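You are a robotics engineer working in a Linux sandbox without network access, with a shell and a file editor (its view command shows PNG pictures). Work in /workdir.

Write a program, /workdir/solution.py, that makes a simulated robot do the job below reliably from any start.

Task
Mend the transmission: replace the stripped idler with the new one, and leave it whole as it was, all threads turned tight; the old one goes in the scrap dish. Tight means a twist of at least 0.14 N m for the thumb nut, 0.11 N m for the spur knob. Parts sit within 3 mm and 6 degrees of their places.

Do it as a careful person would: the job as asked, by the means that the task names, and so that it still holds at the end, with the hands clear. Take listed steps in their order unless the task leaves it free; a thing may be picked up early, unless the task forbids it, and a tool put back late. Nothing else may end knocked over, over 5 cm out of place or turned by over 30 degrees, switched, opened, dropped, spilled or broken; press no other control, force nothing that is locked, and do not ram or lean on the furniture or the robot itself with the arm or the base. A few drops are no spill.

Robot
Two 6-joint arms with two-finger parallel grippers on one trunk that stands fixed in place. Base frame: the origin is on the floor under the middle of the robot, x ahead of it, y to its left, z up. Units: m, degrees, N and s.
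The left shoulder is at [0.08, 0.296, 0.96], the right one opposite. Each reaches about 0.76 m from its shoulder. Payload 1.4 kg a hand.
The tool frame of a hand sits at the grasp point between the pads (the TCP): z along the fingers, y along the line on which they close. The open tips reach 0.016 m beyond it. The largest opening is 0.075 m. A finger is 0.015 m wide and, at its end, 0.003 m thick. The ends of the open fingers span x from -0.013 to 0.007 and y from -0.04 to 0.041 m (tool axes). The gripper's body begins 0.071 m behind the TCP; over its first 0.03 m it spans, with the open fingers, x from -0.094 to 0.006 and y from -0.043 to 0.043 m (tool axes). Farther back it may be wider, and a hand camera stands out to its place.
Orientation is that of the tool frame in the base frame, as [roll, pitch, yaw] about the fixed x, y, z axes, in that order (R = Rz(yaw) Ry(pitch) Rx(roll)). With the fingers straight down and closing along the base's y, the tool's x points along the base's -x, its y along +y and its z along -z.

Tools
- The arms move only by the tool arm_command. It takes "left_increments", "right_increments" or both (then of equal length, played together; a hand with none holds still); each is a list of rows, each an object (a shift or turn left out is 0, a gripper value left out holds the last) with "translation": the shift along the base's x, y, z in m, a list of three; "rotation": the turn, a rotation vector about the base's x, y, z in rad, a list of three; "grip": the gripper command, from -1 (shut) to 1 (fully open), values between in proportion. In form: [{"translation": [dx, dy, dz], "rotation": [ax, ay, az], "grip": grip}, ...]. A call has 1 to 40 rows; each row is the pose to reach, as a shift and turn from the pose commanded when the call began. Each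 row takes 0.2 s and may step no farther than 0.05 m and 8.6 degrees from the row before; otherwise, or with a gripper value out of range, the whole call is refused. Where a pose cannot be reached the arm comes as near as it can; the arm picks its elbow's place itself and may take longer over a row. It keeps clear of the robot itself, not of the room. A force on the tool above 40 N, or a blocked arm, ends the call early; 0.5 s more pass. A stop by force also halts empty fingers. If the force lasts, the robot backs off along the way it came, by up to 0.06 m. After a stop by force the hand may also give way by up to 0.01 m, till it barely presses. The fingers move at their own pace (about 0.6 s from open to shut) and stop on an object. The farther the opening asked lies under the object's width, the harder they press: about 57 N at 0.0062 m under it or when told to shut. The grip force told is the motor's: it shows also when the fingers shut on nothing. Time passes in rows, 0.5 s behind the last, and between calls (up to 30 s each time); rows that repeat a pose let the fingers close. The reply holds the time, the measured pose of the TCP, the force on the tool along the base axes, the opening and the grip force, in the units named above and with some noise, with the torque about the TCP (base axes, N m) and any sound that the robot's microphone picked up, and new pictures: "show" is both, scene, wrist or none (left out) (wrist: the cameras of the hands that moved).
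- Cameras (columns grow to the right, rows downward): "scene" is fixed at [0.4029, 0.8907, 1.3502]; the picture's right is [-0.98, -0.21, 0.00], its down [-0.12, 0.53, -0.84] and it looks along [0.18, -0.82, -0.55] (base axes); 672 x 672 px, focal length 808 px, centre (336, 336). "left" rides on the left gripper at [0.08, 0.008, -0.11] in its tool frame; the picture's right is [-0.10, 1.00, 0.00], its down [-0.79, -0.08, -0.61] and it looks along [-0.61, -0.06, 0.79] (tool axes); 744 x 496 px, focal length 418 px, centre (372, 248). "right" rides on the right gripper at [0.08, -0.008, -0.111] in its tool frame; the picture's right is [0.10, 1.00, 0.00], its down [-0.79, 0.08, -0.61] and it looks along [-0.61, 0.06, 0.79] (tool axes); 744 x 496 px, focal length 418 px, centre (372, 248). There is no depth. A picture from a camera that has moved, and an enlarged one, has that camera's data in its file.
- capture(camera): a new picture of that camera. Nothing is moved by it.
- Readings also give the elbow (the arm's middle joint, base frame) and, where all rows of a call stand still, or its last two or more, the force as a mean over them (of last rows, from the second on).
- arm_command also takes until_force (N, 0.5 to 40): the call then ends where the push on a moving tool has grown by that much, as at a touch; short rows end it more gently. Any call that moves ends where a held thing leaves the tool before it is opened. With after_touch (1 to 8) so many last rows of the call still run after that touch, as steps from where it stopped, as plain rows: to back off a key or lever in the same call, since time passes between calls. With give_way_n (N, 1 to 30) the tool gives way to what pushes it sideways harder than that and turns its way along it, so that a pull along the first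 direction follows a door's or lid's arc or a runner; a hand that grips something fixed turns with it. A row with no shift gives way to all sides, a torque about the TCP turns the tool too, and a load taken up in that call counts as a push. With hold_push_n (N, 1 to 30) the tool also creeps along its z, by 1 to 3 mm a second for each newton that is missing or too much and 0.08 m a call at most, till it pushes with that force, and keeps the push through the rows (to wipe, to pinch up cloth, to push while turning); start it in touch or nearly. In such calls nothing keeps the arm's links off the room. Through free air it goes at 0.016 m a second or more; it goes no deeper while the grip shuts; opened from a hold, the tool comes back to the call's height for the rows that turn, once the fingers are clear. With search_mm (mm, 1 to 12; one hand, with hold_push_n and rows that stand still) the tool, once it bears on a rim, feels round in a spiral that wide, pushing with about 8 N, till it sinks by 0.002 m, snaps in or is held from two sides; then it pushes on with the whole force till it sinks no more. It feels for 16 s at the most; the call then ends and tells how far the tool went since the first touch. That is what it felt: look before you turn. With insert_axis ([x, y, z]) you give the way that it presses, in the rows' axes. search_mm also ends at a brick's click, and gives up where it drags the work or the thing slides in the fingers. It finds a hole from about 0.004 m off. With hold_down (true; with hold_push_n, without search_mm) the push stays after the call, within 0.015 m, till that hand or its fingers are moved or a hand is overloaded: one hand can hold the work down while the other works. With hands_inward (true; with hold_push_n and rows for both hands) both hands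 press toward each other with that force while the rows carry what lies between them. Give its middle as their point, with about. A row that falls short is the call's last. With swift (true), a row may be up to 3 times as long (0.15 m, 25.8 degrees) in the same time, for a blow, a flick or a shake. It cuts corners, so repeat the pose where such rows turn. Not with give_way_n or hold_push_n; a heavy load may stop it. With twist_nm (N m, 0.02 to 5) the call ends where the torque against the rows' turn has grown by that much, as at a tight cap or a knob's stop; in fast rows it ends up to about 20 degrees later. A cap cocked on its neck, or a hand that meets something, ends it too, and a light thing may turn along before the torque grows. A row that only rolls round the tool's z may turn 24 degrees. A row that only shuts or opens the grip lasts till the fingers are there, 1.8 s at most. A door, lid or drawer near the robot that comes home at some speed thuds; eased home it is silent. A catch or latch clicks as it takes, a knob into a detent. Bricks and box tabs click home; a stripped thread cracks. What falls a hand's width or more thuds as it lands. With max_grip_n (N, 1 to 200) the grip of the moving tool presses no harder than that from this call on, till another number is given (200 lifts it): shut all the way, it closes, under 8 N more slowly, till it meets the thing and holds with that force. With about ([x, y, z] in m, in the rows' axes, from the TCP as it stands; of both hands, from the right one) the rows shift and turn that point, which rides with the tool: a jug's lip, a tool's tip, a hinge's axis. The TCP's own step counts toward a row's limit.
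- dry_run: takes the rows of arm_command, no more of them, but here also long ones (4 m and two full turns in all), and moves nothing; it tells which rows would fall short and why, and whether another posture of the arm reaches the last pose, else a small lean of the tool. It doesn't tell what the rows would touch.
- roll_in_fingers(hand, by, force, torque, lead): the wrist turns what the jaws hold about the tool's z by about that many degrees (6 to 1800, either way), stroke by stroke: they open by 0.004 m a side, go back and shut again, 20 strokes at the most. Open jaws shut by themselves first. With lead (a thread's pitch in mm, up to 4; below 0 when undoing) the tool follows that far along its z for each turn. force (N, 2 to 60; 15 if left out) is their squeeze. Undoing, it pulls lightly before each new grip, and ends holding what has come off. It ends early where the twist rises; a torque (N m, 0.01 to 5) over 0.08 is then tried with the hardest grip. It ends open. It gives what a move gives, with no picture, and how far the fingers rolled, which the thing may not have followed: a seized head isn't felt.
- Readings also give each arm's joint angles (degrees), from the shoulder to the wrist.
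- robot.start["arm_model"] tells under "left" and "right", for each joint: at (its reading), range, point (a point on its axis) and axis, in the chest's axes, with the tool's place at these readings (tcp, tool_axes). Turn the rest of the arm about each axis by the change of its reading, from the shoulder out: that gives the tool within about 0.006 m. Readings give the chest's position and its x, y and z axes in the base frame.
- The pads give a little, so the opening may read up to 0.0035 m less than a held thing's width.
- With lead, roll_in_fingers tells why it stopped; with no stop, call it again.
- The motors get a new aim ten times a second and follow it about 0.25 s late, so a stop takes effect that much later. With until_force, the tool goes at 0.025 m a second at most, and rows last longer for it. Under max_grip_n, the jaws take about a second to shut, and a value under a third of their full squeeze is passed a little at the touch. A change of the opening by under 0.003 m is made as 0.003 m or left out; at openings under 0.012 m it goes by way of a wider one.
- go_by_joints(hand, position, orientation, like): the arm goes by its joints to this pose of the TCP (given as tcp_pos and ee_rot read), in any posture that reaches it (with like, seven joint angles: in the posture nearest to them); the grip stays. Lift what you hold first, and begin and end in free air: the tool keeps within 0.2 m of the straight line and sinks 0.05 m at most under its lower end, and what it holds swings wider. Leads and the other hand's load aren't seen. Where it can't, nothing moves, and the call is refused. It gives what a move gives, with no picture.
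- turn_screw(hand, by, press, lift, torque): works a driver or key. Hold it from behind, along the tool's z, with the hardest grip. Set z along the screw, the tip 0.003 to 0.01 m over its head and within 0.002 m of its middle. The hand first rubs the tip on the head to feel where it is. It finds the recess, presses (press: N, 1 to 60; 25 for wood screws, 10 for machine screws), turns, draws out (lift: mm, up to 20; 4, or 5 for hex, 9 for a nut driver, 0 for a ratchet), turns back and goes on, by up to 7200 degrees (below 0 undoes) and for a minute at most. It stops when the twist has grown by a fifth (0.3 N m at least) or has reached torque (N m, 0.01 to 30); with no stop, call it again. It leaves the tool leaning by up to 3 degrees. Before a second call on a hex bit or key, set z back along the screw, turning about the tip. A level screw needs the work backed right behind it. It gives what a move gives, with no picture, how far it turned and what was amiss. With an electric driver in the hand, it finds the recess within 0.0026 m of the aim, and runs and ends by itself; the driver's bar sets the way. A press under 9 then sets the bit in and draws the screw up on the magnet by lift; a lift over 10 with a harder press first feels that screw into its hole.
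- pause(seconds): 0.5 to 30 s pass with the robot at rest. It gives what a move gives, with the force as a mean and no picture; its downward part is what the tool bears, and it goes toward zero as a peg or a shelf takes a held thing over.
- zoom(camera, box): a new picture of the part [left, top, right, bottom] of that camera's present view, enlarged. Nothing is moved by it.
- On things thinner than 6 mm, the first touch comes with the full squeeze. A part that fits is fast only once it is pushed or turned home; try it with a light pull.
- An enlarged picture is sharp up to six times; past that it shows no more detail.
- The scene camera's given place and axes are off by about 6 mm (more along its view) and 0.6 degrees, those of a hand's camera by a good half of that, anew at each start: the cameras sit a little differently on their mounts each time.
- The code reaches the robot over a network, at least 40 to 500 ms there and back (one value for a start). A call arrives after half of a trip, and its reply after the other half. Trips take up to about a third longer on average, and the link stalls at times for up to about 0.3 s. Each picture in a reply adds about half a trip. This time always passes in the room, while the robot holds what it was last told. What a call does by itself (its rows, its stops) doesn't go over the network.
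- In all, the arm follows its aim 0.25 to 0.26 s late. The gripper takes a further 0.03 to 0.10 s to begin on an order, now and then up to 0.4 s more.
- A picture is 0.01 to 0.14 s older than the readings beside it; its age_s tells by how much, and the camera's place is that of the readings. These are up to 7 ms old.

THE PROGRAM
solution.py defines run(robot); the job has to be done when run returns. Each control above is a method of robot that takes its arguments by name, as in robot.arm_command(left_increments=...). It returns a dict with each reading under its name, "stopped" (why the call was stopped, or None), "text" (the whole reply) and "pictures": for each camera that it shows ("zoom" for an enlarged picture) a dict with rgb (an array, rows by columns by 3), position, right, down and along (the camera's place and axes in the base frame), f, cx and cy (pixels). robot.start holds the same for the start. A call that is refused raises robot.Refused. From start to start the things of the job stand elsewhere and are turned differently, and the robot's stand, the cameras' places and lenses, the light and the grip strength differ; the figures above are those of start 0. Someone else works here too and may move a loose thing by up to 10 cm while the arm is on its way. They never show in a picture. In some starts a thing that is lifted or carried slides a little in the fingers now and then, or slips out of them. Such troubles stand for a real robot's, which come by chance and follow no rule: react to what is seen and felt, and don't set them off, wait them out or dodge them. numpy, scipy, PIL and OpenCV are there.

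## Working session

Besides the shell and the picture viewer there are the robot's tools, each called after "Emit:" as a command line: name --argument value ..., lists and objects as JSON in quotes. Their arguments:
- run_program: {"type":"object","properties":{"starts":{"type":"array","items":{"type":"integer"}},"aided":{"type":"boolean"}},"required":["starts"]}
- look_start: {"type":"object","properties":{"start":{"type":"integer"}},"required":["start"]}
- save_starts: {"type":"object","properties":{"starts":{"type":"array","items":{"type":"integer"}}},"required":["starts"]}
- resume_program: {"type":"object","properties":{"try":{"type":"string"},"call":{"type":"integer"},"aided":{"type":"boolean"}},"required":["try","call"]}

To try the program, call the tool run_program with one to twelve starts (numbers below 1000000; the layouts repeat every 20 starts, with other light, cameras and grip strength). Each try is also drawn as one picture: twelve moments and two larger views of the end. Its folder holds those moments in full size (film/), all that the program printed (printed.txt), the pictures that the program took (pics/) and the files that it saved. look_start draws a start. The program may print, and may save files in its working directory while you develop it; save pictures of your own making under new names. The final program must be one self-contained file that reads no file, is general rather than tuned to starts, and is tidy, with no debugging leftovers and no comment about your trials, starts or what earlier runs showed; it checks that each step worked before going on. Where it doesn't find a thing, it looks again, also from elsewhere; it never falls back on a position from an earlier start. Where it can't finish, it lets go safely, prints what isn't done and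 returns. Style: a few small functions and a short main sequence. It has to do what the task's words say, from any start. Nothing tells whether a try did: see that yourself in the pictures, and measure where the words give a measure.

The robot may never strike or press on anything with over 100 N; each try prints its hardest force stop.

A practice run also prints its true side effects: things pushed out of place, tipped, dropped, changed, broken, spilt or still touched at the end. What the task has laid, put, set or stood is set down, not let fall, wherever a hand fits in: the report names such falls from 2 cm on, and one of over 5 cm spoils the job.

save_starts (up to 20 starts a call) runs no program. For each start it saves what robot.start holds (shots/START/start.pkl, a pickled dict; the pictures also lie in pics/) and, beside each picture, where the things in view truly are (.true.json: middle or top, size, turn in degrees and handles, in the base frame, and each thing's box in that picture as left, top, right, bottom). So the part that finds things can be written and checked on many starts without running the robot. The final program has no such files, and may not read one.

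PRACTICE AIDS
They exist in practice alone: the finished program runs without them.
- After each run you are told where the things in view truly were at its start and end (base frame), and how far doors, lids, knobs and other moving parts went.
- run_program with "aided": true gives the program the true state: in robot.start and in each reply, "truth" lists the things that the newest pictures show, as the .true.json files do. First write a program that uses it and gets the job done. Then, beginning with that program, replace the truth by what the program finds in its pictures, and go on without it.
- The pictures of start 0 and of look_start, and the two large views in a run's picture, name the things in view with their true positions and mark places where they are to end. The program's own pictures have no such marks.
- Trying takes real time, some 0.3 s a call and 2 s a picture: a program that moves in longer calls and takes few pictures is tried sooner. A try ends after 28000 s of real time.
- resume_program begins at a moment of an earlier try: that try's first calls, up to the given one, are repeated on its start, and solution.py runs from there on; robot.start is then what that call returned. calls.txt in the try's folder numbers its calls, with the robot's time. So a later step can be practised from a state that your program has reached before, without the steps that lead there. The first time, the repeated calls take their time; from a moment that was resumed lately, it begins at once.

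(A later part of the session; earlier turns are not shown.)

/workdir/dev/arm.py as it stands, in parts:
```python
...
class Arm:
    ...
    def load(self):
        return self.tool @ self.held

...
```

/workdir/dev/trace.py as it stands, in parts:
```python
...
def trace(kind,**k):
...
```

```bash
cd /workdir; cat dev/arm.py dev/trace.py; cat dev/h9.py dev/ed.py
```

```text
# ---------------------------------------------------------------- the arm

TABLE = 0.74  # a first guess at the table's height; the gearbox gives the true one
OPEN = 0.075
STIFFNESS = np.array([80, 80, 80, 30, 10, 10])  # of the joints, in N m per rad
GRASP = np.array([-0.5, 0, 10.5]) * MM  # the middle of the pads' ends, in the tool's axes
# A finger's contour as its camera sees it, and its root, in the tool's axes with y counted from the pad.
FINGER = np.array([(-31, 0, -18.8), (-24.5, 0, -8.5), (-19, 0, .3), (-9.5, 0, 11.6), (-5, 0, 15.8), (5, 0, 16),
                   (5, 3.1, 16), (5, 7.5, -9), (5, 13.8, -25.6), (5, 20.4, -42)]) * MM
ROOT = np.array([(-60, 0, -60), (5, 26, -58)]) * MM
BODY = np.array([(x, y, -55) for x in (-94, -69, -44, -19, 6) for y in range(-90, 91, 15)]) * MM
CAMERA = np.array([(x, y, -90) for x in range(20, 111, 15) for y in range(-30, 31, 15)]) * MM


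def hand_at(point, yaw, lean):
    """The tool's pose with its pads on a point, its fingers leaning forward about their closing line."""
    axes = turn(Z * np.radians(yaw)) @ turn(Y * np.radians(180 - lean))
    return pose(point - axes @ GRASP, axes)


def increment(start, end):
    way = gap(start, end)
    return {'translation': way[:3].tolist(), 'rotation': way[3:].tolist()}


def finger_edges(width):
    rows = []
    for side in (-1, 1):
        line = (FINGER + Y * width / 2) * (1, side, 1)
        for a, b in zip(line, line[1:]):
            count = int(norm(b - a) / (0.8 * MM))
            rows += [[*(a + (b - a) * (i + .5) / count), *(side * (b - a) / norm(b - a)), 1, 0, 0] for i in range(count)]
    return np.array(rows)


class Arm:
    """One arm, with what its camera has shown of the joints' errors. Its poses are true ones, not readings."""

    def __init__(self, robot, side):
        self.robot, self.side = robot, side
        model, chest = robot.start['arm_model'][side], np.array(robot.start['chest position'])
        self.joints = [i for i, axis in enumerate(model['axis']) if any(axis)]
        self.rest, self.limits = (np.radians(model[key])[self.joints] for key in ('at', 'range'))
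        self.points, self.axes = np.array(model['point'])[self.joints] + chest, np.array(model['axis'])[self.joints]
        self.rest_pose = pose(model['tcp'] + chest, Rotation.from_matrix(np.transpose(model['tool_axes'])).as_matrix())
        self.errors, self.box, self.lessons = np.zeros(6), pose(TABLE * Z), 0
        self.doubt = np.diag(np.r_[np.full(6, 0.03), 0.05, 0.05, 0.02, 0.1] ** 2)
        self.part, self.held, self.lean, self.caution = None, None, 0, 0.
        self.note(robot.start)
        self.command, self.aim = self.read, self.tool
        picture = Picture(robot.start['pictures'][side])
        self.f, self.size = picture.f, np.array(picture.free.shape[::-1])
        self.lens, self.knows_lens = inv(self.read) @ picture.pose, False
        self.find_lens(picture)

    def note(self, reply):
        self.reply = reply  # dev
        read = {key[len(self.side) + 1:]: value for key, value in reply.items() if key.startswith(self.side)}
        self.read = pose(read['tcp_pos'], Rotation.from_euler('xyz', read['ee_rot'], degrees=True).as_matrix())
        self.posture, self.angles = list(read['joint angles']), np.radians(read['joint angles'])[self.joints]
        self.width, self.push, self.twist = read['grip_width'], read['wrist_force'][2], read['ft_torque'][2]

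    def forward(self, angles):
        """The tool's pose in the base frame at these joint angles, and how it moves with each."""
        chain, points, axes = np.eye(4), [], []
        for point, axis, angle in zip(self.points, self.axes, angles - self.rest):
            points.append(apply(chain, point))
            axes.append(chain[:3, :3] @ axis)
            chain = chain @ pose(point, turn(axis * angle)) @ pose(-point)
        tool = chain @ self.rest_pose
        return tool, np.c_[np.cross(axes, tool[:3, 3] - points), axes].T

    def solve(self, target):
        """Joint angles for a pose, and whether they get there."""
        angles, scale = self.rest.copy(), np.repeat([1, 0.2], 3)
        for _ in range(20):
            tool, rate = self.forward(angles)
            miss, rate = gap(tool, self.box @ target) * scale, rate * scale[:, None]
            if norm(miss) < 1e-4:
                break
            step = np.linalg.solve(rate.T @ rate + 1e-4 * np.eye(6), rate.T @ miss)
            angles = np.clip(angles + step / max(1, 2 * abs(step).max()), *self.limits.T)
        return angles, norm(miss) < 1e-3

    def reaches(self, target, bend=42):
        """Whether the arm takes a pose well clear of the trunk, with its elbow bent and room left at each joint."""
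        points = apply(self.box @ target, [(0, 0, 0), (0.11, 0, -0.12), (-0.094, 0.06, -0.07), (-0.094, -0.06, -0.07)])
        if (points[:, 0] - [0.235, *np.where(points[1:, 2] < 0.89, 0.175, 0.135)]).min() < self.caution:
            return False
        angles, solved = self.solve(target)
        room = np.minimum(angles - self.errors - self.limits[:, 0], self.limits[:, 1] - angles + self.errors)
        return solved and room.min() > np.radians(5) + 2 * self.caution and angles[2] > np.radians(bend)

    def could_run(self, *targets):
        """Whether the robot tells that the arm would get through these poses."""
        if not all(self.solve(target)[1] for target in targets):
            return False
        rows = [increment(self.command, self.order(target, 0)) for target in targets]
        return 'fall short' not in self.robot.dry_run(**{self.side + '_increments': rows})['text']

    @property
    def tool(self):
        return inv(self.box) @ self.forward(self.angles + self.errors)[0] @ inv(self.forward(self.angles)[0]) @ self.read

    @property
    def load(self):
        return self.tool @ self.held

    def order(self, target, press):
        """The pose to command so that the tool truly gets to the target, and presses straight down there (N)."""
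        angles = self.solve(target)[0]
        tool, rate = self.forward(angles)
        return self.forward(angles - self.errors - press * rate[2] / STIFFNESS)[0] @ inv(tool) @ self.box @ target

    def go(self, *steps, speed=1., press=0., **options):
        """Runs through steps, each a pose for the tool or an opening of the jaws. True if twist_nm ended them."""
        rows, last = [], self.command
        for step in steps:
            if np.ndim(step):
                way, self.aim = gap(last, self.order(step, press)), step
                count = int(max(norm(way[:3]) / 0.04, norm(way[3:]) / 0.145) / speed) + 1
                rows += [(moved(last, way * (i + 1) / count), {}) for i in range(count)]
                last = rows[-1][0]
            else:
                rows.append((last, {'grip': 2 * step / OPEN - 1}))
        for first in range(0, len(rows), 40):
            batch = rows[first:first + 40]
            increments = [{**increment(self.command, at), **more} for at, more in batch]
            reply = self.robot.arm_command(**{self.side + '_increments': increments}, **options)
            self.note(reply)
            self.command = batch[-1][0]
            if reply['stopped'] or 'out of reach' in reply['text']:
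                self.command, self.aim = self.read, self.tool
                if 'torque grew' in reply['text']:
                    return True
                self.caution += 0 if reply['stopped'] else 8 * MM
                raise Mishap(f'the {self.side} arm ' + (reply['stopped'] or 'fell short'))
        if self.part and self.width < 0.6 * self.part.width:
            raise Mishap(f'the {self.part.name} is not in the fingers')
        return False

    def anchor(self):
        """Commands the present aim outright, so that later increments count from a known pose."""
        self.note(self.robot.go_by_joints(hand=self.side, position=self.command[:3, 3].tolist(), like=self.posture,
                                          orientation=Rotation.from_matrix(self.command[:3, :3]).as_euler('xyz', True).tolist()))

    def settle(self, target, within=MM, tries=12, axes=(1, 1, 0.6)):
        """Nudges the aim until the tool is at the target despite sag and friction."""
        for _ in range(tries):
            miss = gap(self.tool, target) * (*axes, 1, 1, 1)
            if norm(miss * np.repeat([1, 0.04], 3)) < within:
                break
            self.go(moved(self.aim, 0.55 * gap(self.tool, target) * (*np.sign(axes), 1, 1, 1)))

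    def look(self, around=None, radius=None):
        """A picture from the hand's camera, enlarged around a point if one is given, with the hand masked."""
        if around is None:
            reply = self.robot.capture(camera=self.side)
        else:
            point = apply(inv(self.tool @ self.lens), around)
            half = self.size * np.clip(self.f * radius / point[2] / self.size[1], 1 / 12, 1 / 2)
            middle = np.clip(self.f * point[:2] / point[2] + self.size / 2, half, self.size - half)
            reply = self.robot.zoom(camera=self.side, box=np.r_[middle - half, middle + half].round().astype(int).tolist())
        picture = Picture(next(iter(reply['pictures'].values())))
        if around is None and not self.knows_lens:
            self.find_lens(picture)
        picture.pose = self.tool @ self.lens
        picture.hide(apply(inv(self.lens), BODY))
        for side in (-1, 1):
            picture.hide(apply(inv(self.lens), (np.vstack([FINGER, ROOT]) + Y * self.width / 2) * (1, side, 1)))
        return picture

    def find_lens(self, picture):
        """Learns from the fingers' contours where the camera truly sits on the hand."""
        view, share = fit(picture, lambda view: finger_edges(self.width), [inv(self.lens)], GRASP, (4 * MM, 0.001), 40)
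        if share > 0.8:
            self.lens, self.knows_lens = inv(view), True

    def learn(self, seen):
        """Updates the joints' errors and the gearbox's pose from where the gearbox seems to be."""
        tool = self.box @ self.tool
        miss = gap(tool, self.box @ inv(seen) @ self.tool)
        rate = np.zeros((6, 10))
        rate[:, :6] = self.forward(self.angles + self.errors)[1]
        rate[:3, 6:9], rate[:, 9] = -np.eye(3), -np.r_[np.cross(Z, (tool - self.box)[:3, 3]), Z]
        doubt = self.doubt + np.diag(np.r_[np.full(6, 0.003), np.zeros(4)] ** 2)
        gain = doubt @ rate.T @ inv(rate @ doubt @ rate.T + np.diag(np.repeat([0.2 * MM, 0.002], 3) ** 2))
        step, self.doubt = gain @ miss, doubt - gain @ rate @ doubt
        self.errors, self.box = self.errors + step[:6], moved(self.box, np.r_[step[6:9], Z * step[9]])
        self.lessons += 1


# ---- development aids
import pickle, base64, zlib, time
np.set_printoptions(precision=1,suppress=True,linewidth=200)
TR=[]; NCALL=[0]; STEP=[0]; SPY=[None]; RESUME=None
def trace(kind,**k):
    if k['ground']==SHINY and TR and TR[-1]['call']==NCALL[0]:
        if k['share']>TR[-1]['share']: TR[-1].update(view=k['view'],share=k['share'])
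        return
    p=k.pop('picture'); k['png']=cv2.imencode('.png',p.rgb[...,::-1])[1]; k['free']=cv2.imencode('.png',p.free)[1]; k['cam']=(p.f,p.centre,p.pose)
    k['solids']=[dict(s.__dict__) for s in k['solids']]
    k['kind']=kind;k['call']=NCALL[0];k['step']=STEP[0];TR.append(k)
    g=min(k['guesses'],key=lambda g:norm(turn_of(p.pose@k['view']@inv(g)))); c=k['pivot']
    print(f"[{NCALL[0]}] #{len(TR)-1} n{len(k['solids'])} f{p.f:.0f} share {k['share']:.2f} d",(apply(p.pose@k['view'],c)-apply(g,c))*1e3,np.degrees(turn_of(p.pose@k['view']@inv(g))))
class Spy:
    def __init__(s,r): s.r=r; s.start=r.start; s.Refused=r.Refused; s.log=[]; s.truth={}; s.marks=[]; s.see(r.start)
    def see(s,o):
        if o.get('truth'): s.last=o['truth']
        for t in o.get('truth') or []:
            if 'cover' in t['name'] and 'origin' not in s.truth: s.truth['origin']=np.array([*t['centre'][:2],0.74])
    def __getattr__(s,n):
        f=getattr(s.r,n)
        def g(**k):
            o=f(**k); NCALL[0]+=1; s.see(o)
            s.log.append((NCALL[0],n,k,{a:b for a,b in o.items() if a not in('pictures',)}))
            if o.get('stopped'): print(f'[{NCALL[0]}] STOPPED',o['stopped'])
            for l in o['text'].split('\n'):
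                if n not in ('zoom','capture','dry_run') and not l.startswith(('t:','left_','right_','left joints','right joints','chest','stop')): print(f'[{NCALL[0]}] text:',l[:300])
            return o
        return g
def say(*a,arm=None):
    a=[round(float(x),1) if isinstance(x,(float,np.floating)) else x for x in a]
    if arm is not None:
        r=arm.reply; c=gap(arm.aim,arm.tool); s=arm.side
        a+=[f'| {s[0]} t{r["t"]:.0f} pads',apply(arm.tool,GRASP)*1e3,'lag',c[:3]*1e3,f'{np.degrees(c[5]):.1f} F',np.array(r[s+'_wrist_force']),f'Tz {arm.twist:.2f} w {arm.width*1e3:.1f} sq {r[s+"_grasp_force"]}']
    print(f'[{NCALL[0]}]',*a)
def err(_,thing,place=None):
    s=SPY[0]; place=thing.place if place is None else place
    if 'origin' not in s.truth: return ''
    key={'new idler':'idler','cover':'transmission cover'}.get(thing.name,'thumb nut' if 'nut' in thing.name else thing.name)
    c=apply(place,thing.height/2*Z)
    ts=sorted([t for t in s.last if t['name']==key],key=lambda t:norm(t['centre']-s.truth['origin']-c))
    if not ts: return 'no truth'
    return f"err {(c-(ts[0]['centre']-s.truth['origin']))*1e3} yaw {ts[0]['yaw']} tilt {ts[0]['tilt']}"
def truths(*names):
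    s=SPY[0]
    if 'origin' in s.truth: print('   truth',*[f"{t['name']} {(t['centre']-s.truth['origin'])*1e3} {t['yaw']} {t['tilt']};" for t in s.last if 'centre' in t and any(n in t['name'] for n in names)])
def checkpoint(bench,name):
    s=SPY[0]; things=[*bench.parts,bench.dish]
    arms=[{**{k:v for k,v in vars(a).items() if k not in('robot','part','reply')},'part':a.part and things.index(a.part),'reply':{k:v for k,v in a.reply.items() if k not in('pictures','arm_model')}} for a in bench.arms]
    state=dict(arms=arms,things=[{k:v for k,v in vars(t).items() if k in('fitted','place','seat','dropped')} for t in things],bare=bench.bare,active=bench.arms.index(bench.active),step=STEP[0],call=NCALL[0],truth=s.truth)
    s.marks.append((name,NCALL[0],STEP[0],pickle.dumps(state))); print(f'[{NCALL[0]}] == {name}')
def skip(bench,k):
    if RESUME and k<RESUME['step']: return True
    STEP[0]=k; checkpoint(bench,f'step {k}'); return False
_run,_Bench=run,Bench
def Bench(robot):
    if not RESUME: return _Bench(robot)
    b=_Bench.__new__(_Bench); b.parts,b.dish=make_parts(),Dish('scrap dish'); things=[*b.parts,b.dish]
    for t,d in zip(things,RESUME['things']): vars(t).update(d)
    b.arms=[]
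    for d in RESUME['arms']:
        a=Arm.__new__(Arm); vars(a).update(d); a.robot=robot; a.part=None if d['part'] is None else things[d['part']]; b.arms.append(a)
    b.left,b.right=b.arms; b.bare=RESUME['bare']; b.active=b.arms[RESUME['active']]; NCALL[0]=RESUME['call']; robot.truth=RESUME['truth']; robot.last=[]
    return b
def run(robot):
    s=SPY[0]=Spy(robot)
    import sys,io,traceback
    out=sys.stdout; sys.stdout=io.StringIO()
    try: _run(s)
    except Exception: traceback.print_exc(file=sys.stdout); print('FAILED at step',STEP[0])
    finally:
        txt=sys.stdout.getvalue(); sys.stdout=out; open('log.txt','w').write(txt)
        pickle.dump((TR,s.log,s.marks),open('trace.pkl','wb'))
        print('\n'.join(l.split('|')[0][:100] for l in txt.split('\n') if any(w in l for w in ('MISHAP','FAILED','Error','text:')))[-700:])
"""RUN: where the things dropped on purpose landed"""
import sys,re,glob
import numpy as np
for f in sorted(glob.glob(f'/workdir/runs/{sys.argv[1]}*/log.txt')):
    L=open(f).read().split('\n')
    for i,l in enumerate(L):
        m=re.match(r'\[(\d+)\] DROP ([a-z ]+) \[([^\]]*)\]',l)
        if not m: continue
        at=np.array(m[3].split(),float); key={'new idler':'idler','cover':'transmission cover'}.get(m[2],'thumb nut' if 'nut' in m[2] else m[2])
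        c=[]
        for t in [t for t in L[i+1:i+8] if 'truth' in t]:
            c+=[(np.array(a.split(),float),y,ti) for n,a,y,ti in re.findall(r' ?([a-z ]+) \[([^\]]*)\] (\S+) (\S+);',t.replace('truth','')) if n.strip()==key]
        c=min(c,key=lambda c:np.linalg.norm(c[0][:2]-at[:2])) if c else None
        print(f.split('/')[-2][4:],m[1],m[2],at.round(),'->',c and (c[0],c[2]))
def sub(f,old,new):
    s=open(f).read(); assert s.count(old)==1,(f,old,s.count(old)); open(f,'w').write(s.replace(old,new))
def between(f,a,b,new):
    s=open(f).read(); i=s.index(a); j=s.index(b,i); open(f,'w').write(s[:i]+new+s[j:])
A,J,T,V,M='dev/arm.py','dev/job.py','dev/things.py','dev/vis.py','dev/main0.py'
```

```bash
cd /workdir; python3 dev/h9.py 037; for s in 60 61; do echo "=== $s"; grep -nE "DROP|fits|found|turn over|close up|body grip|MISHAP|== rec|down |park|truth " runs/037_start$s/log.txt | awk '/DROP/{f=1} f' | cut -c1-260 | head -50; done
```

```text
start60 139 spur gear [-102.   -8.   87.] -> (array([-103.,   -4.,    7.]), '0')
start60 331 right thumb nut [-66. -36.  88.] -> (array([-73., -37.,   7.]), '0')
start60 481 new idler [  16. -107.   88.] -> (array([  -6., -100.,   17.]), '0')
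start61 84 spur knob [ 1. 32. 91.] -> (array([-17.,   0.,  53.]), '180')
start62 102 spur knob [ 1. 31. 86.] -> (array([-81., -27.,   7.]), '180')
start63 110 spur gear [-12.  26.  89.] -> (array([-166.,  -61.,    7.]), '180')
start64 401 new idler [ 13. -72.  85.] -> (array([  14., -103.,   17.]), '0')
start64 573 cover [-66. 133.  92.] -> (array([-63., 125.,  18.]), '17')
start65 280 cover [-29.  55.  88.] -> (array([-63.,  42.,  19.]), '14')
start65 532 stripped idler [ -71. -133.   84.] -> (array([ -73., -132.,    9.]), '0')
start65 593 new idler [  8. -10.  84.] -> (array([94., 94.,  9.]), '0')
start65 679 left thumb nut [-28.  76.  95.] -> (array([-29.,  75.,  15.]), '0')
=== 60
65:[139] DROP spur gear [-101.9   -7.5   87.1]
66:   truth top gear [ 0. 30. 40.] -91.0 0; spur gear [-103.   -4.    7.] -47.0 0;
68:[141] MISHAP drop | l t292 pads [-99.3  -9.7 105.4] lag [ 0.6 -0.8  0.4] 0.0 F [ 0.1 -0.6  0.8] Tz 0.06 w 0.0 sq 0.1
69:   truth top gear [ 0. 30. 40.] -91.0 0; idler [  -1. -166.    9.] 127.0 0; transmission cover [ 0.  0. 35.] -90.0 0; spur gear [-103.   -4.    7.] -47.0 0; thumb nut [ 0. 70. 53.] -90.0 0; thumb nut [  0. -70.  53.] -90.0 0; spur knob [-105.   50.    7.] -
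70:[146] == recovered
74:[150] fits [-105.4   -3.4    8.2] 2 38; [-108.1   -2.5   10.8] 77 27; [-108.    -2.5   10.7] 77 26; [-108.4   -2.4   11.1] 179 26; [-107.5   -2.7   13. ] 112 26;
75:[150] found spur gear [-105.6   -3.3    5.2] -0.1 2.4 err [-2.3  0.6  5.2] yaw -47.0 tilt 0
86:[160] park spur gear [-105.  110.    0.] -0.0 48.8
87:[168] down spur gear [-104.4  107.8    1.8] [14.8 10.2  6.7  2.5  1.3  1.1  1.3] | l t320 pads [-103.1  107.7   16.1] lag [ 0.5 -2.1  5.8] -0.3 F [-1.7 -1.   2.8] Tz -0.02 w 16.3 sq 45.8
91:   truth thumb nut [ 0. 70. 53.] -90.0 0; thumb nut [  0. -70.  53.] -90.0 0;
118:[245] park left thumb nut [-150.   35.    0.] -0.0 35.2
119:[253] down left thumb nut [-150.3   36.2    0.7] [13.1  9.5  5.4  0.6  0.6  0.5  0.4] | l t532 pads [-148.4   36.    12.6] lag [-0.3  1.2  5.3] 0.2 F [0.5 1.1 5.1] Tz 0.02 w 18.4 sq 44.5
123:   truth thumb nut [-151.   37.    7.] -16.0 0; thumb nut [  0. -70.  53.] -90.0 0;
147:[331] DROP right thumb nut [-65.6 -35.8  87.7]
148:   truth thumb nut [-151.   37.    7.] -16.0 0; thumb nut [-73. -37.   7.] -6.0 0;
150:[333] MISHAP drop | l t739 pads [-60.5 -35.3 104.2] lag [-1.2  0.1 -0.8] -0.0 F [-1.6  0.2  0.1] Tz -0.02 w 0.0 sq 43.8
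151:   truth top gear [ 0. 30. 40.] -91.0 0; idler [  -1. -166.    9.] 127.0 0; transmission cover [ 1.  1. 35.] -90.0 0; spur gear [-105.  109.    7.] 30.0 0; thumb nut [-151.   37.    7.] -16.0 0; thumb nut [-73. -37.   7.] -6.0 0; spur knob [-105.   50.    
152:[338] == recovered
158:[344] fits [-74.9 -37.   14.4] 2 43; [-73.4 -37.5  11.9] 2 40; [-74.3 -37.2  13.4] 66 22; [-74.3 -37.2  13.4] 65 21; [-74.1 -37.3  13. ] 66 19;
159:[344] found right thumb nut [-75.3 -36.8   4.8] -1.3 2.3 err [-2.   0.1  5.3] yaw -6.0 tilt 0
168:[357] park right thumb nut [-75.   5.   0.] -15.0 32.0
169:[365] down right thumb nut [-73.6   5.    0.5] [14.5 10.6  6.8  1.9  0.3  0.3  0.1] | l t770 pads [-72.5   4.5  10. ] lag [ 1.4 -0.   5.3] 0.0 F [0.  0.  3.9] Tz 0.03 w 18.6 sq 44.9
173:   truth transmission cover [ 1.  1. 35.] -90.0 0;
180:[378] park cover [-15. 215.   0.] 15.0 105.0
181:[386] down cover [-15.7 213.7   1.5] [14.   8.5  4.4  0.6  1.   1.   0.9] | l t797 pads [-16.1 213.4  13.7] lag [-0.7 -1.2  5.8] -0.1 F [ 0.  -0.5  1.6] Tz 0.03 w 54.5 sq 45.1
184:[390] found scrap dish [ -25.3 -295.5    0. ] -47.3 0.0 err [ 6.7 -7.5  0.5] yaw -138.0 tilt 0
187:   truth idler [  -1. -166.    9.] 127.0 0; stripped idler [ 0.  7. 31.] -90.0 0;
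194:[406] park stripped idler [-210. -175.    0.] -30.0 40.0
195:[415] down stripped idler [-209.5 -176.7   -0.8] [13.6  9.2  6.3  2.1 -0.6 -1.  -1.  -1.5] | l t833 pads [-209.8 -176.7   17.2] lag [ 0.5 -1.6  6.5] -0.1 F [-1.4  2.9  1.8] Tz -0.06 w 13.8 sq 45.7
206:[441] down stripped idler [ -28.6 -281.8    1.6] [14.7 11.5  7.5  2.3 -0.2 -2.8 -3.5 -3.5 -3.7] | r t865 pads [ -27.7 -281.7   19.9] lag [1.4 2.5 7.8] 0.2 F [5.3 1.5 0.7] Tz 0.09 w 13.8 sq 45.6
214:[453] MISHAP the fingers missed the new idler | l t883 pads [   4.7 -157.8    4.1] lag [ 0.4 -0.5  2. ] 0.1 F [ 1.2 -1.1  0.6] Tz 0.03 w 0.0 sq 15.1
215:   truth top gear [ 0. 30. 40.] -91.0 0; output gear [  0. -29.  31.] -90.0 0; idler [  85. -158.    9.] 125.0 0; transmission cover [-13. 212.  10.] 15.0 0; spur gear [-105.  109.    7.] 30.0 0; thumb nut [-151.   37.    7.] -16.0 0; thumb nut [-73.   6. 
216:[458] == recovered
223:[465] found new idler [  85.9 -157.9    0. ] -0.0 0.0 err [0.9 0.1 0.5] yaw 125.0 tilt 0
228:[481] DROP new idler [  16.2 -106.6   87.5]
229:   truth idler [  -6. -100.   17.] 118.0 0; stripped idler [ -30. -289.   13.] -48.0 0;
231:[483] MISHAP drop | l t917 pads [  20.4 -107.   107. ] lag [0.1 0.  2.1] 0.2 F [ 0.2 -0.1  0. ] Tz 0.02 w 0.0 sq 41.1
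232:   truth top gear [ 0. 30. 40.] -91.0 0; output gear [  0. -29.  31.] -90.0 0; idler [  -6. -100.   17.] 118.0 0; transmission cover [-13. 212.  10.] 15.0 0; spur gear [-105.  109.    7.] 30.0 0; thumb nut [-151.   37.    7.] -16.0 0; thumb nut [-73.   6. 
233:[488] == recovered
238:[493] fits [-11.8 -97.6  22.9] 1 42; [  -4.7 -100.5    9.2] 4 31; [-12.6 -97.5  24.2] 179 29; [  -4.3 -101.     9.1] 177 27; [-15.7 -97.1  29.8] 101 20;
239:[493] found new idler [-11.7 -97.7  17.9] 0.3 0.9 err [-5.9  2.4 10.4] yaw 118.0 tilt 0
240:[493] turn over new idler left 30 30 30
242:[495] close up [ -10.8 -101.8   14.9] 0.8 err [-4.7 -1.8  2.4] yaw 118.0 tilt 0
243:[504] body grip | l t937 pads [-14.1 -97.3  16. ] lag [-1.8  4.8  5.8] 0.3 F [-1.9  1.4  1.7] Tz 0.10 w 26.0 sq 44.9
245:[507] MISHAP? not made out in hand new idler
247:[508] park new idler [-120.  -10.    0.] -15.0 39.4
248:[519] down new idler [-118.5   -9.9   -9.2] [13.8  9.   6.   2.1 -1.6 -5.6 -9.2 -9.4 -9.6 -9.7] | l t954 pads [-118.5   -9.9    8.3] lag [1.4 0.1 6.2] 0.1 F [-2.3  0.2  4.8] Tz -0.03 w 26.0 sq 44.7
254:[527] fits [-119.9   -8.1   13.3] 1 53; [-125.6   -6.3   22. ] 6 36; [-116.1  -10.3    7. ] 84 34; [-124.6   -6.6   20.4] 174 33; [-117.    -9.5    8.5] 90 31;
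255:[527] found new idler [-119.9   -8.1    8.3] -1.3 0.5 err [-3.9  0.9  8.8] yaw 73.0 tilt 0
256:[527] turn over new idler left 0 20 20
=== 61
44:[84] DROP spur knob [ 0.9 32.2 91.2]
45:   truth spur knob [-17.   0.  53.] 30.0 180;
47:[86] MISHAP drop | l t218 pads [  1.5  31.2 103.4] lag [1.4 1.2 1.1] 0.2 F [-1.1  0.8  0.4] Tz -0.03 w 0.0 sq 39.0
48:   truth top gear [ 0. 30. 40.] -90.0 0; idler [-124.  -62.    9.] -134.0 0; transmission cover [ 0.  0. 35.] -90.0 0; spur gear [ 0. 31. 56.] -90.0 0; thumb nut [ 0. 70. 53.] -90.0 0; thumb nut [  0. -70.  53.] -90.0 0; spur knob [-17.   0.  53.] 30.0 180;
49:[91] == recovered
52:[94] fits
55:[97] fits
58:[100] fits
61:[103] fits
64:[106] fits
67:[109] fits
70:[112] fits
72:[115] fits
75:[118] fits
77:[121] fits
79:[124] fits
82:[128] fits [  16.2 -365.7   33.9] 35 19;
83:[128] found spur knob [  15.4 -362.2   28.8] -3.3 34.8 err [  33.3 -366.1  -18.4] yaw 30.0 tilt 180
84:[128] turn over spur knob right -80 0 30
86:[131] close up [  16.2 -365.7   33.9] 34.8 err [  33.3 -366.1  -18.4] yaw 30.0 tilt 180
87:[137] body grip | r t282 pads [  16.7 -365.    33.1] lag [-0.5 -0.2  1.5] -0.1 F [-1.  -0.3  1.1] Tz 0.01 w 0.0 sq 41.3
89:[138] MISHAP the spur knob is not in the fingers | r t284 pads [  16.9 -365.3  127.1] lag [-0.3 -0.4 -2.9] -0.1 F [ 3.4 -0.7 -1.3] Tz 0.01 w 0.0 sq 40.2
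90:   truth transmission cover [ 0.  0. 35.] -90.0 0; spur gear [ 0. 31. 56.] -90.0 0; thumb nut [ 0. 70. 53.] -90.0 0; spur knob [-17.   0.  53.] 30.0 180; scrap dish [  32. -309.   12.] -76.0 0;
91:[143] == recovered
93:[146] fits
96:[150] fits
99:[153] fits
102:[157] fits
106:[161] fits
109:[164] fits
112:[167] fits
116:[171] fits [-16.3  -0.3  53.2] 179 51;
117:[171] found spur knob [-16.1  -0.3  59.4] 176.6 178.5 err [ 0.7 -0.4 -0.6] yaw 30.0 tilt 180
118:[171] turn over spur knob left 40 40 -30
120:[174] close up [-17.3  -9.1  58.9] 178.6 err [-0.3 -9.1  5.1] yaw 30.0 tilt 180
121:[178] body grip | l t334 pads [-16.1  -9.6  59.6] lag [ 1.3 -0.4  2. ] -0.2 F [0.6 0.6 0.1] Tz 0.00 w 22.4 sq 52.8
123:[181] MISHAP? not made out in hand spur knob
125:[182] park spur knob [-105.   35.    0.] -105.0 31.0
126:[189] down spur knob [-104.    35.2    7.4] [12.4 10.   7.4  7.2  7.   6.5] | l t351 pads [-104.    35.1   15.4] lag [ 0.8 -0.1  6.7] -0.5 F [ 0.2 -2.8  2.2] Tz 0.04 w 22.4 sq 52.4
130:[195] fits [-100.4   29.1    6.6] 82 30; [-100.6   29.3    7.2] 82 30; [-100.6   29.2    7.1] 81 29; [-102.1   28.1    9.7] 101 22; [-101.7   27.7    8.6] 100 21;
131:[195] found spur knob [-98.6  34.9   5.7] -13.2 82.2 err [ 3.4 -3.7 -5.3] yaw 166.0 tilt 90
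132:[195] turn over spur knob right 70 40 -30
134:[198] close up [-105.1   36.2   10.5] 91.7 err [-1.3  3.4 -1.5] yaw 166.0 tilt 90
135:[204] body grip | r t373 pads [-104.8   36.7   11.1] lag [1.9 0.5 2.5] 0.0 F [0.5 0.7 0.4] Tz 0.00 w 22.4 sq 53.2
137:[207] MISHAP? not made out in hand spur knob
139:[208] park spur knob [ -90. -115.    0.] -45.0 48.6
140:[216] down spur knob [ -92.3 -114.4    1.5] [13.4  9.   5.2  0.9  0.8  0.6  0.4] | r t391 pads [ -92.2 -114.5    9.5] lag [-2.1  0.5  6. ] 0.1 F [ 1.2  0.3 -2. ] Tz 0.06 w 22.4 sq 53.3
144:[222] fits [ -85.9 -118.     0.9] 179 34; [ -92.8 -122.5   17.9] 162 30; [ -90.6 -121.    12.3] 18 27;
145:[222] found spur knob [ -85.8 -118.     7.1] -178.8 178.8 err [ 3.1  1.1 -6.9] yaw 123.0 tilt 180
146:[222] turn over spur knob left -30 40 -30
```

```bash
cd /workdir; for s in 62 63 64 65; do echo "=== $s"; grep -nE "DROP|fits |found|turn over|close up|body grip|MISHAP|down " runs/037_start$s/log.txt | awk '/DROP/{f=1} f' | grep -v "fits$" | cut -d'|' -f1 | cut -c1-200 | head -34; done
```

```text
=== 62
47:[102] DROP spur knob [ 1.  31.3 85.9]
50:[104] MISHAP drop 
56:[113] fits [-79.8 -29.    3.9] 179 32; [-83.4 -24.9  13.2] 18 28; [-81.6 -26.7   8.8] 108 18; [-88.1 -19.4  25.9] 153 17;
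57:[113] found spur knob [-79.8 -28.9  10. ] 176.3 179.4 err [ 1.2 -2.  -4. ] yaw -69.0 tilt 180
58:[113] turn over spur knob left 0 40 -30
60:[115] close up [-83.3 -28.3   8.7] 178.9 err [-2.3 -1.3  0.9] yaw -69.0 tilt 180
61:[128] body grip 
63:[131] MISHAP? not made out in hand spur knob
66:[139] down spur knob [-135.4   50.1    3.7] [13.8  9.5  5.3  4.   3.4  2.9] 
69:[142] MISHAP the left arm fell short 
74:[148] MISHAP the left arm fell short 
79:[154] MISHAP the left arm fell short 
=== 63
60:[110] DROP spur gear [-12.4  26.   88.6]
63:[112] MISHAP drop 
72:[124] fits [-168.5  -59.    17.3] 179 23; [-169.2  -58.4   19.7] 177 21;
73:[124] found spur gear [-168.4  -58.9   20.3] -178.9 178.7 err [-2.5  1.9  6.3] yaw 25.0 tilt 180
74:[124] turn over spur gear left 0 40 -30
76:[126] close up [-169.9  -60.1   15.9] 178.0 err [-4.   0.9  4.9] yaw 25.0 tilt 180
77:[132] body grip 
79:[135] MISHAP? not made out in hand spur gear
82:[141] down spur gear [-104.9   -8.8   13.6] [13.2 13.1 12.9 12.9] 
84:[141] MISHAP the spur gear did not come to rest where it should 
88:[147] MISHAP? not made out in hand spur gear
91:[153] down spur gear [-104.1  -10.3   13.6] [12.8 12.8 12.8 12.6] 
93:[153] MISHAP the spur gear did not come to rest where it should 
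97:[159] MISHAP? not made out in hand spur gear
100:[166] down spur gear [-103.6   -9.7   13.2] [16.9 13.  12.8 12.5 12.5] 
102:[166] MISHAP the spur gear did not come to rest where it should 
107:[172] MISHAP? not made out in hand spur gear
110:[179] down spur gear [-103.4   -8.8   12.9] [15.7 12.6 12.6 12.6 12. ] 
112:[179] MISHAP the spur gear did not come to rest where it should 
116:[185] MISHAP? not made out in hand spur gear
119:[192] down spur gear [-105.3   -8.8   12.8] [15.1 12.7 12.7 12.4 11.9] 
=== 64
186:[401] DROP new idler [ 12.7 -72.2  84.9]
190:[403] MISHAP drop 
196:[412] fits [  16.  -106.3    9.3] 4 43; [  4.9 -95.5  28.4] 7 30; [  6.7 -97.3  25.2] 178 27; [  4.1 -92.6  30.2] 85 25; [  18.4 -107.2    6.4] 88 24;
197:[412] found new idler [  15.9 -106.6    4.3] 0.5 3.6 err [ 2.1 -3.  -3.2] yaw 117.0 tilt 0
198:[412] turn over new idler left -20 20 20
200:[414] close up [  11.6 -104.3   14.9] 7.8 err [-1.8 -1.4  2.3] yaw 117.0 tilt 0
201:[426] body grip 
203:[429] MISHAP? not made out in hand new idler
206:[439] down new idler [-148.3   93.8   -8.9] [14.4  9.4  4.   0.8 -2.7 -7.4 -8.8 -9.7] 
212:[447] fits [-147.3   98.9   12.7] 1 47; [-147.9  101.5   18.3] 1 47; [-147.    97.3   10.7] 92 36; [-148.2  102.8   21.4] 171 26; [-147.3   97.8   11.8] 88 26;
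213:[447] found new idler [-147.4   98.8    7.7] 1.1 0.6 err [-0.3  2.9  8.2] yaw 64.0 tilt 0
214:[447] turn over new idler right 60 20 20
216:[450] close up [-152.9   98.5    8.1] 1.3 err [-5.8  2.6  3.6] yaw 64.0 tilt 0
217:[467] body grip 
219:[470] MISHAP? not made out in hand new idler
222:[482] down new idler [ -91.4 -113.9  -10.4] [ 14.3  10.3   6.8   1.3  -2.6  -6.2 -10.3 -10.6 -10.8 -11.1] 
231:[493] fits [ -95.2 -118.9   12.6] 0 55; [ -98.  -120.6   19.6] 1 42; [ -98.5 -121.2   21.1] 179 31; [ -96.1 -119.5   14.9] 179 31; [ -94.  -118.6   11.4] 93 28;
232:[493] found new idler [ -95.2 -118.9    7.6] 3.2 0.5 err [-1.2 -1.9  8.1] yaw 36.0 tilt 0
233:[493] turn over new idler right -30 20 20
235:[495] close up [ -94.2 -114.9    8.6] 1.6 err [-0.3  2.1  4.1] yaw 36.0 tilt 0
236:[503] body grip 
238:[506] MISHAP? not made out in hand new idler
241:[519] down new idler [ -57.2 -158.   -11.2] [ 13.5   9.6   5.9   1.6  -2.   -5.3  -8.5 -10.9 -11.2 -11.6 -11.7] 
247:[527] fits [ -57.9 -158.1    9.2] 0 51; [ -64.4 -162.4   21.7] 3 30; [ -59.5 -159.1   12. ] 178 30; [ -64.5 -162.5   20.6] 173 26; [ -59.1 -160.2   12.4] 89 24;
248:[527] found new idler [ -57.9 -158.1    4.2] -0.1 0.4 err [-1.  -0.1  4.7] yaw 96.0 tilt 0
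276:[573] DROP cover [-65.8 132.6  92.2]
280:[575] MISHAP drop 
286:[584] fits [-58.3 126.2  20.1] 17 76; [-58.4 126.3  20.3] 17 76;
287:[584] found cover [-63.  122.6  10.3] 98.4 16.6 err [-0.2  0.5  2.4] yaw 9.0 tilt 17
288:[584] turn over cover left 8.4 20 20
290:[586] close up [-57.6 124.8  19.2] 16.1 err [ 0.4 -0.8  1.4] yaw 9.0 tilt 17
291:[596] body grip 
293:[599] MISHAP? not made out in hand cover
295:[606] down cover [-117.5 -193.4    8.4] [13.  10.1  8.7  8.5  7.9] 
=== 65
137:[280] DROP cover [-29.4  54.8  88.4]
140:[282] MISHAP drop 
146:[291] fits [-62.3  37.3  19.7] 13 101;
147:[291] found cover [-60.2  41.8   9.3] 1.6 12.9 err [0.5 0.3 0.6] yaw -88.0 tilt 14
148:[291] turn over cover left -88.4 20 20
150:[293] close up [-62.3  37.3  19.7] 12.9 err [0.5 0.3 0.6] yaw -88.0 tilt 14
151:[304] body grip 
153:[305] MISHAP the cover is not in the fingers 
159:[314] fits [-87.   42.5  14.4] 9 92; [-87.   42.5  14.4] 9 92;
160:[314] found cover [-84.   46.8   4.2] -17.3 8.8 err [ 0.5 -0.7  0.6] yaw -107.0 tilt 9
161:[314] turn over cover left 72.7 20 20
163:[316] close up [-88.7  43.9  15.5] 8.6 err [-1.2  0.7  1.6] yaw -107.0 tilt 9
164:[329] body grip 
171:[344] down cover [  1.8 217.    2. ] [13.5 10.   5.6  2.4  1.9  1.7  1.2] 
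175:[350] fits [ -3.  213.2  11.1] 1 94; [-9.1 -3.5 28.1] 12 36;
176:[350] found cover [  1.8 214.4   0.7] -74.5 0.6 err [-0.2 -0.5  1.2] yaw -164.0 tilt 0
177:[350] turn over cover left 15.5 20 20
179:[352] close up [ -2.5 211.9  10.4] 0.3 err [ 0.3 -1.8  0.6] yaw -164.0 tilt 0
180:[361] body grip 
190:[379] down cover [-44.9 306.4   1.2] [13.6 10.   5.7  2.6  0.7  0.3  0.3] 
194:[386] fits [-16.4 698.2  50.7] 26 114; [-16.3 697.7  51. ] 26 104; [-16.4 697.6  51. ] 26 98; [-50.1 306.   11.6] 1 97; [-16.3 697.8  50.9] 26 93;
195:[386] found cover [-11.6 694.6  41. ] -79.8 26.0 err [ 33.5 391.2  40.5] yaw -150.0 tilt 0
197:[386] MISHAP the cover is out of reach 
203:[395] fits [-48.2 306.1  10. ] 1 63; [-47.9 306.6   9.4] 1 62; [-47.5 306.5   9.5] 1 46;
204:[395] found cover [-43.8 308.4  -0.3] -59.9 1.2 err [1.1 0.6 0.2] yaw -150.0 tilt 0
205:[395] turn over cover left 30.1 20 20
207:[397] close up [-50.3 308.   12.2] 0.5 err [-1.   2.5  2.4] yaw -150.0 tilt 0
208:[402] body grip 
212:[414] down cover [ 29.8 200.5   1.4] [14.1  9.3  5.7  1.6  1.   0.5  0.5] 
216:[420] fits [ 25.1 196.5  10.8] 1 94;
217:[420] found cover [ 29.9 197.7   0.5] -74.9 0.6 err [-1.  -1.2  1. ] yaw -165.0 tilt 0
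218:[420] turn over cover left 15.1 20 20
220:[422] close up [ 26.5 195.4  11.4] 0.2 err [ 0.4 -2.3  1.6] yaw -165.0 tilt 0
221:[433] body grip 
```

```bash
cd /workdir; sed -n 58,86p runs/037_start62/log.txt | cut -c1-330; python3 - <<'E'
import pickle
TR,log,marks=pickle.load(open('runs/037_start62/trace.pkl','rb'))
for n,name,k,o in log:
    if 131<=n<=148 and name=='arm_command': print(n,o['left_joint angles'],o['left_ee_rot'],o['left_tcp_pos'], len(k['left_increments']))
import glob
s=pickle.load(open(glob.glob('shots/*/start.pkl')[0],'rb')); print(s['arm_model']['left']['range'])
E
```

```text
[113] turn over spur knob left 0 40 -30
[115] #22 n3 f418 share 0.91 d [-2.9  0.7  4.5] [ 0.7  0.9 -0.2]
[115] close up [-83.3 -28.3   8.7] 178.9 err [-2.3 -1.3  0.9] yaw -69.0 tilt 180
[128] body grip | l t242 pads [-82.3 -29.5  10.9] lag [ 3.7 -0.9 12.8] -0.1 F [-3.6  2.4  6.6] Tz -0.01 w 22.4 sq 51.1
[131] #23 n2 f1605 share 0.20 d [ 2.3  3.9 -0.9] [-0.3  0.3  0.1]
[131] MISHAP? not made out in hand spur knob
[132] #24 n31 f418 share 0.91 d [-5.8  0.2 -0.6] [ 0.3  0.  -0.5]
[132] park spur knob [-135.   50.    0.] -90.0 41.0
[139] down spur knob [-135.4   50.1    3.7] [13.8  9.5  5.3  4.   3.4  2.9] | l t258 pads [-135.3   50.1   11.7] lag [-0.3  0.   5.2] 0.1 F [ 1.6 -0.3  1.4] Tz -0.04 w 22.4 sq 50.7
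[142] text: left hand out of reach, approached as far as the arm can: row 6 (row 6: joint 4 at its end (1 is at the shoulder); short by 0.011 m and 8.0 degrees)
Trouble: the left arm fell short
[142] MISHAP the left arm fell short | l t262 pads [-159.6   60.5  122.8] lag [0. 0. 0.] -0.0 F [-0.2  0.  -0.6] Tz -0.02 w 37.4 sq 0.1
   truth top gear [ 0. 30. 40.] -90.0 0; idler [-177. -140.    9.] -23.0 0; transmission cover [ 0.  0. 35.] -90.0 0; spur gear [ 0. 30. 56.] -90.0 0; thumb nut [ 0. 70. 53.] -90.0 0; thumb nut [  0. -70.  53.] -90.0 0; spur knob [-139.   50.   12.] -180.0 90; scrap dish [  15. -312.   12.] -91.0 0; leaflet [251.  54. 133.] -94.
[147] == recovered
[148] text: left hand out of reach, approached as far as the arm can: row 2 (row 2: joint 4 at its end (1 is at the shoulder); short by 0.008 m and 5.0 degrees)
Trouble: the left arm fell short
[148] MISHAP the left arm fell short | l t266 pads [-162.    61.8  121.6] lag [0. 0. 0.] 0.0 F [ 1.1 -1.  -0.1] Tz -0.02 w 49.4 sq 0.0
   truth top gear [ 0. 30. 40.] -90.0 0; idler [-177. -140.    9.] -23.0 0; transmission cover [ 0.  0. 35.] -90.0 0; spur gear [ 0. 30. 56.] -90.0 0; thumb nut [ 0. 70. 53.] -90.0 0; thumb nut [  0. -70.  53.] -90.0 0; spur knob [-139.   50.   12.] -180.0 90; scrap dish [  15. -312.   12.] -91.0 0; leaflet [251.  54. 133.] -94.
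[153] == recovered
[154] text: left hand out of reach, approached as far as the arm can: row 2 (row 2: joint 4 at its end (1 is at the shoulder); short by 0.006 m and 3.0 degrees)
Trouble: the left arm fell short
[154] MISHAP the left arm fell short | l t269 pads [-166.9   63.4  121.8] lag [0. 0. 0.] -0.0 F [ 1.3 -0.5  0.1] Tz 0.00 w 61.4 sq 0.0
   truth top gear [ 0. 30. 40.] -90.0 0; idler [-177. -140.    9.] -23.0 0; transmission cover [ 0.  0. 35.] -90.0 0; spur gear [ 0. 30. 56.] -90.0 0; thumb nut [ 0. 70. 53.] -90.0 0; thumb nut [  0. -70.  53.] -90.0 0; spur knob [-139.   50.   12.] -180.0 90; scrap dish [  15. -312.   12.] -91.0 0; leaflet [251.  54. 133.] -94.
Not done: take off the spur knob, take off the spur gear, take off the left thumb nut, take off the right thumb nut, take off the cover, scrap the stripped idler, fit the new idler, fit the cover, fit the left thumb nut, fit the right thumb nut, fit the spur gear, fit the spur knob
FAILED at step 4
133 [39.7, 56.9, 0.0, 81.6, 64.2, 111.6, -42.0] [-179.6, -31.0, 93.8] [0.3733, 0.1545, 0.7718] 4
134 [39.8, 57.6, 0.0, 81.6, 63.8, 111.6, -41.9] [-179.4, -31.1, 93.7] [0.3729, 0.1547, 0.7676] 2
135 [39.8, 58.1, 0.0, 81.6, 63.2, 111.6, -41.9] [-179.4, -31.1, 93.7] [0.3727, 0.1549, 0.7634] 2
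136 [39.8, 58.3, 0.0, 81.6, 63.0, 111.6, -41.9] [-179.4, -31.1, 93.7] [0.3728, 0.1549, 0.7621] 2
137 [39.7, 58.5, 0.0, 81.4, 63.2, 111.7, -42.0] [-179.3, -31.3, 93.7] [0.373, 0.1556, 0.7615] 2
138 [39.8, 58.8, 0.0, 81.1, 63.4, 111.8, -41.9] [-179.2, -31.5, 93.5] [0.3729, 0.1552, 0.761] 2
139 [39.8, 58.7, 0.0, 81.1, 63.5, 111.8, -41.9] [-179.2, -31.5, 93.5] [0.373, 0.1552, 0.7618] 1
140 [39.7, 58.7, 0.0, 81.3, 63.0, 111.9, -41.9] [-179.5, -31.4, 93.7] [0.3735, 0.1554, 0.7605] 3
141 [39.7, 56.1, 0.0, 81.2, 66.4, 111.9, -42.0] [-178.9, -31.8, 93.3] [0.3721, 0.1566, 0.7821] 1
142 [35.9, 49.5, 0.0, 71.5, 87.9, 104.8, -24.3] [179.6, -32.1, 116.1] [0.3509, 0.1637, 0.8745] 15
145 [35.8, 49.5, 0.0, 71.5, 87.8, 104.6, -24.3] [179.8, -32.1, 116.2] [0.3506, 0.164, 0.8743] 1
146 [35.8, 49.5, 0.0, 71.6, 87.8, 104.6, -24.3] [179.9, -32.0, 116.2] [0.3504, 0.1636, 0.8745] 1
148 [35.6, 49.3, 0.0, 72.2, 87.5, 104.4, -23.3] [179.5, -32.1, 117.4] [0.3486, 0.1648, 0.8734] 12
[[-148.0, 173.0], [-88.0, 118.0], [0.0, 0.0], [2.0, 175.0], [-88.0, 88.0], [2.0, 178.0], [-118.0, 118.0]]
```

```bash
cd /workdir; grep -nE "DROP|fits |found|turn over|close up|body grip|MISHAP|down |park" runs/037_start65/log.txt | awk '/DROP left/{f=1} f' | grep -v "fits$" | cut -d'|' -f1 | cut -c1-200 | head -40; grep -n "truth" runs/037_start65/log.txt | tail -2 | cut -c1-700; ls runs | tail -45 | tr '\n' ' '
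```

```text
370:[679] DROP left thumb nut [-27.5  76.   94.9]
374:[681] MISHAP drop 
381:[691] fits [-107.7   96.9    8.5] 2 34; [-113.    96.2   20.6] 8 26;
382:[691] found left thumb nut [-108.    96.7   -1.1] -0.3 1.9 err [ 1.2 -0.2 -0.6] yaw -139.0 tilt 0
468:Trouble: the right thumb nut was not found
469:[812] MISHAP the right thumb nut was not found 
489:[836] fits [-148.8  -17.1   20.1] 8 32; [-147.1  -17.    15.5] 8 31;
490:[836] found right thumb nut [-147.5  -17.    10.6] 0.2 7.6 err [-119.5  -92.1    3. ] yaw -2.0 tilt 0
491:[836] turn over right thumb nut left 0 0 -10
493:[838] close up [-146.6  -14.4   12.9] 8.2 err [-117.3  -89.4   -4.1] yaw -2.0 tilt 0
494:[848] body grip 
496:[851] MISHAP? not made out in hand right thumb nut
498:[852] park right thumb nut [-90.  95.   0.] 30.0 0.0
500:[854] MISHAP? not made out in hand right thumb nut
502:[855] park right thumb nut [-135.  110.    0.] 15.0 0.0
504:[857] MISHAP? not made out in hand right thumb nut
505:[858] park right thumb nut [-165.   20.    0.] -0.0 0.0
507:[860] MISHAP? not made out in hand right thumb nut
509:[861] park right thumb nut [-105.  110.    0.] 45.0 0.0
511:[863] MISHAP? not made out in hand right thumb nut
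513:[864] park right thumb nut [-165.   95.    0.] 15.0 0.0
515:[866] MISHAP? not made out in hand right thumb nut
516:[867] park right thumb nut [-165.   20.    0.] -0.0 0.0
518:[869] MISHAP? not made out in hand right thumb nut
520:[870] park right thumb nut [-90.  95.   0.] 30.0 0.0
522:[872] MISHAP? not made out in hand right thumb nut
524:[873] park right thumb nut [-135.  110.    0.] 15.0 0.0
526:[875] MISHAP? not made out in hand right thumb nut
527:[876] park right thumb nut [-165.   20.    0.] -0.0 0.0
529:[878] MISHAP? not made out in hand right thumb nut
531:[879] park right thumb nut [-105.  110.    0.] 45.0 0.0
533:[881] MISHAP? not made out in hand right thumb nut
535:[882] park right thumb nut [-165.   95.    0.] 15.0 0.0
537:[884] MISHAP? not made out in hand right thumb nut
538:[885] park right thumb nut [-165.   20.    0.] -0.0 0.0
540:[887] MISHAP? not made out in hand right thumb nut
542:[888] park right thumb nut [-90.  95.   0.] 30.0 0.0
543:Trouble: no room was found for the right thumb nut
544:[888] MISHAP no room was found for the right thumb nut 
548:[894] MISHAP? not made out in hand right thumb nut
804:   truth top gear [ 0. 30. 40.] -91.0 0; transmission cover [ 0. -1. 35.] -90.0 0; spur gear [-168.   21.   66.] -31.0 10; thumb nut [-29.  75.  15.] -2.0 0; thumb nut [ 0. 70. 53.] 178.0 0; spur knob [-129.   59.    7.] -125.0 0; stripped idler [  84. -333.   13.] -111.0 0; leaflet [258.  62. 133.] -81.0 0; scrap dish [  80. -334.   12.] -63.0 0;
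856:   truth top gear [ 0. 30. 40.] -91.0 0; transmission cover [ 0. -1. 35.] -90.0 0; spur gear [-93.  93.  67.] -1.0 10; thumb nut [-29.  75.  15.] -2.0 0; thumb nut [ 0. 70. 53.] 178.0 0; spur knob [-129.   59.    7.] -125.0 0; stripped idler [  84. -333.   13.] -111.0 0; leaflet [258.  62. 133.] -81.0 0;
029_start45 029_start46 029_start48 029_start49 029_start50 029_start51 029_start52 029_start53 029_start54 030_start100 030_start101 030_start102 030_start103 030_start104 030_start105 030_start106 030_start107 030_start108 030_start109 030_start110 030_start111 031_start109 031_start110 032_start109 033_start109 034_start109 035_start109 036_start60 036_start61 036_start62 036_start63 036_start64 036_start65 036_start66 036_start67 036_start68 036_start69 036_start70 036_start71 037_start60 037_start61 037_start62 037_start63 037_start64 037_start65 
```

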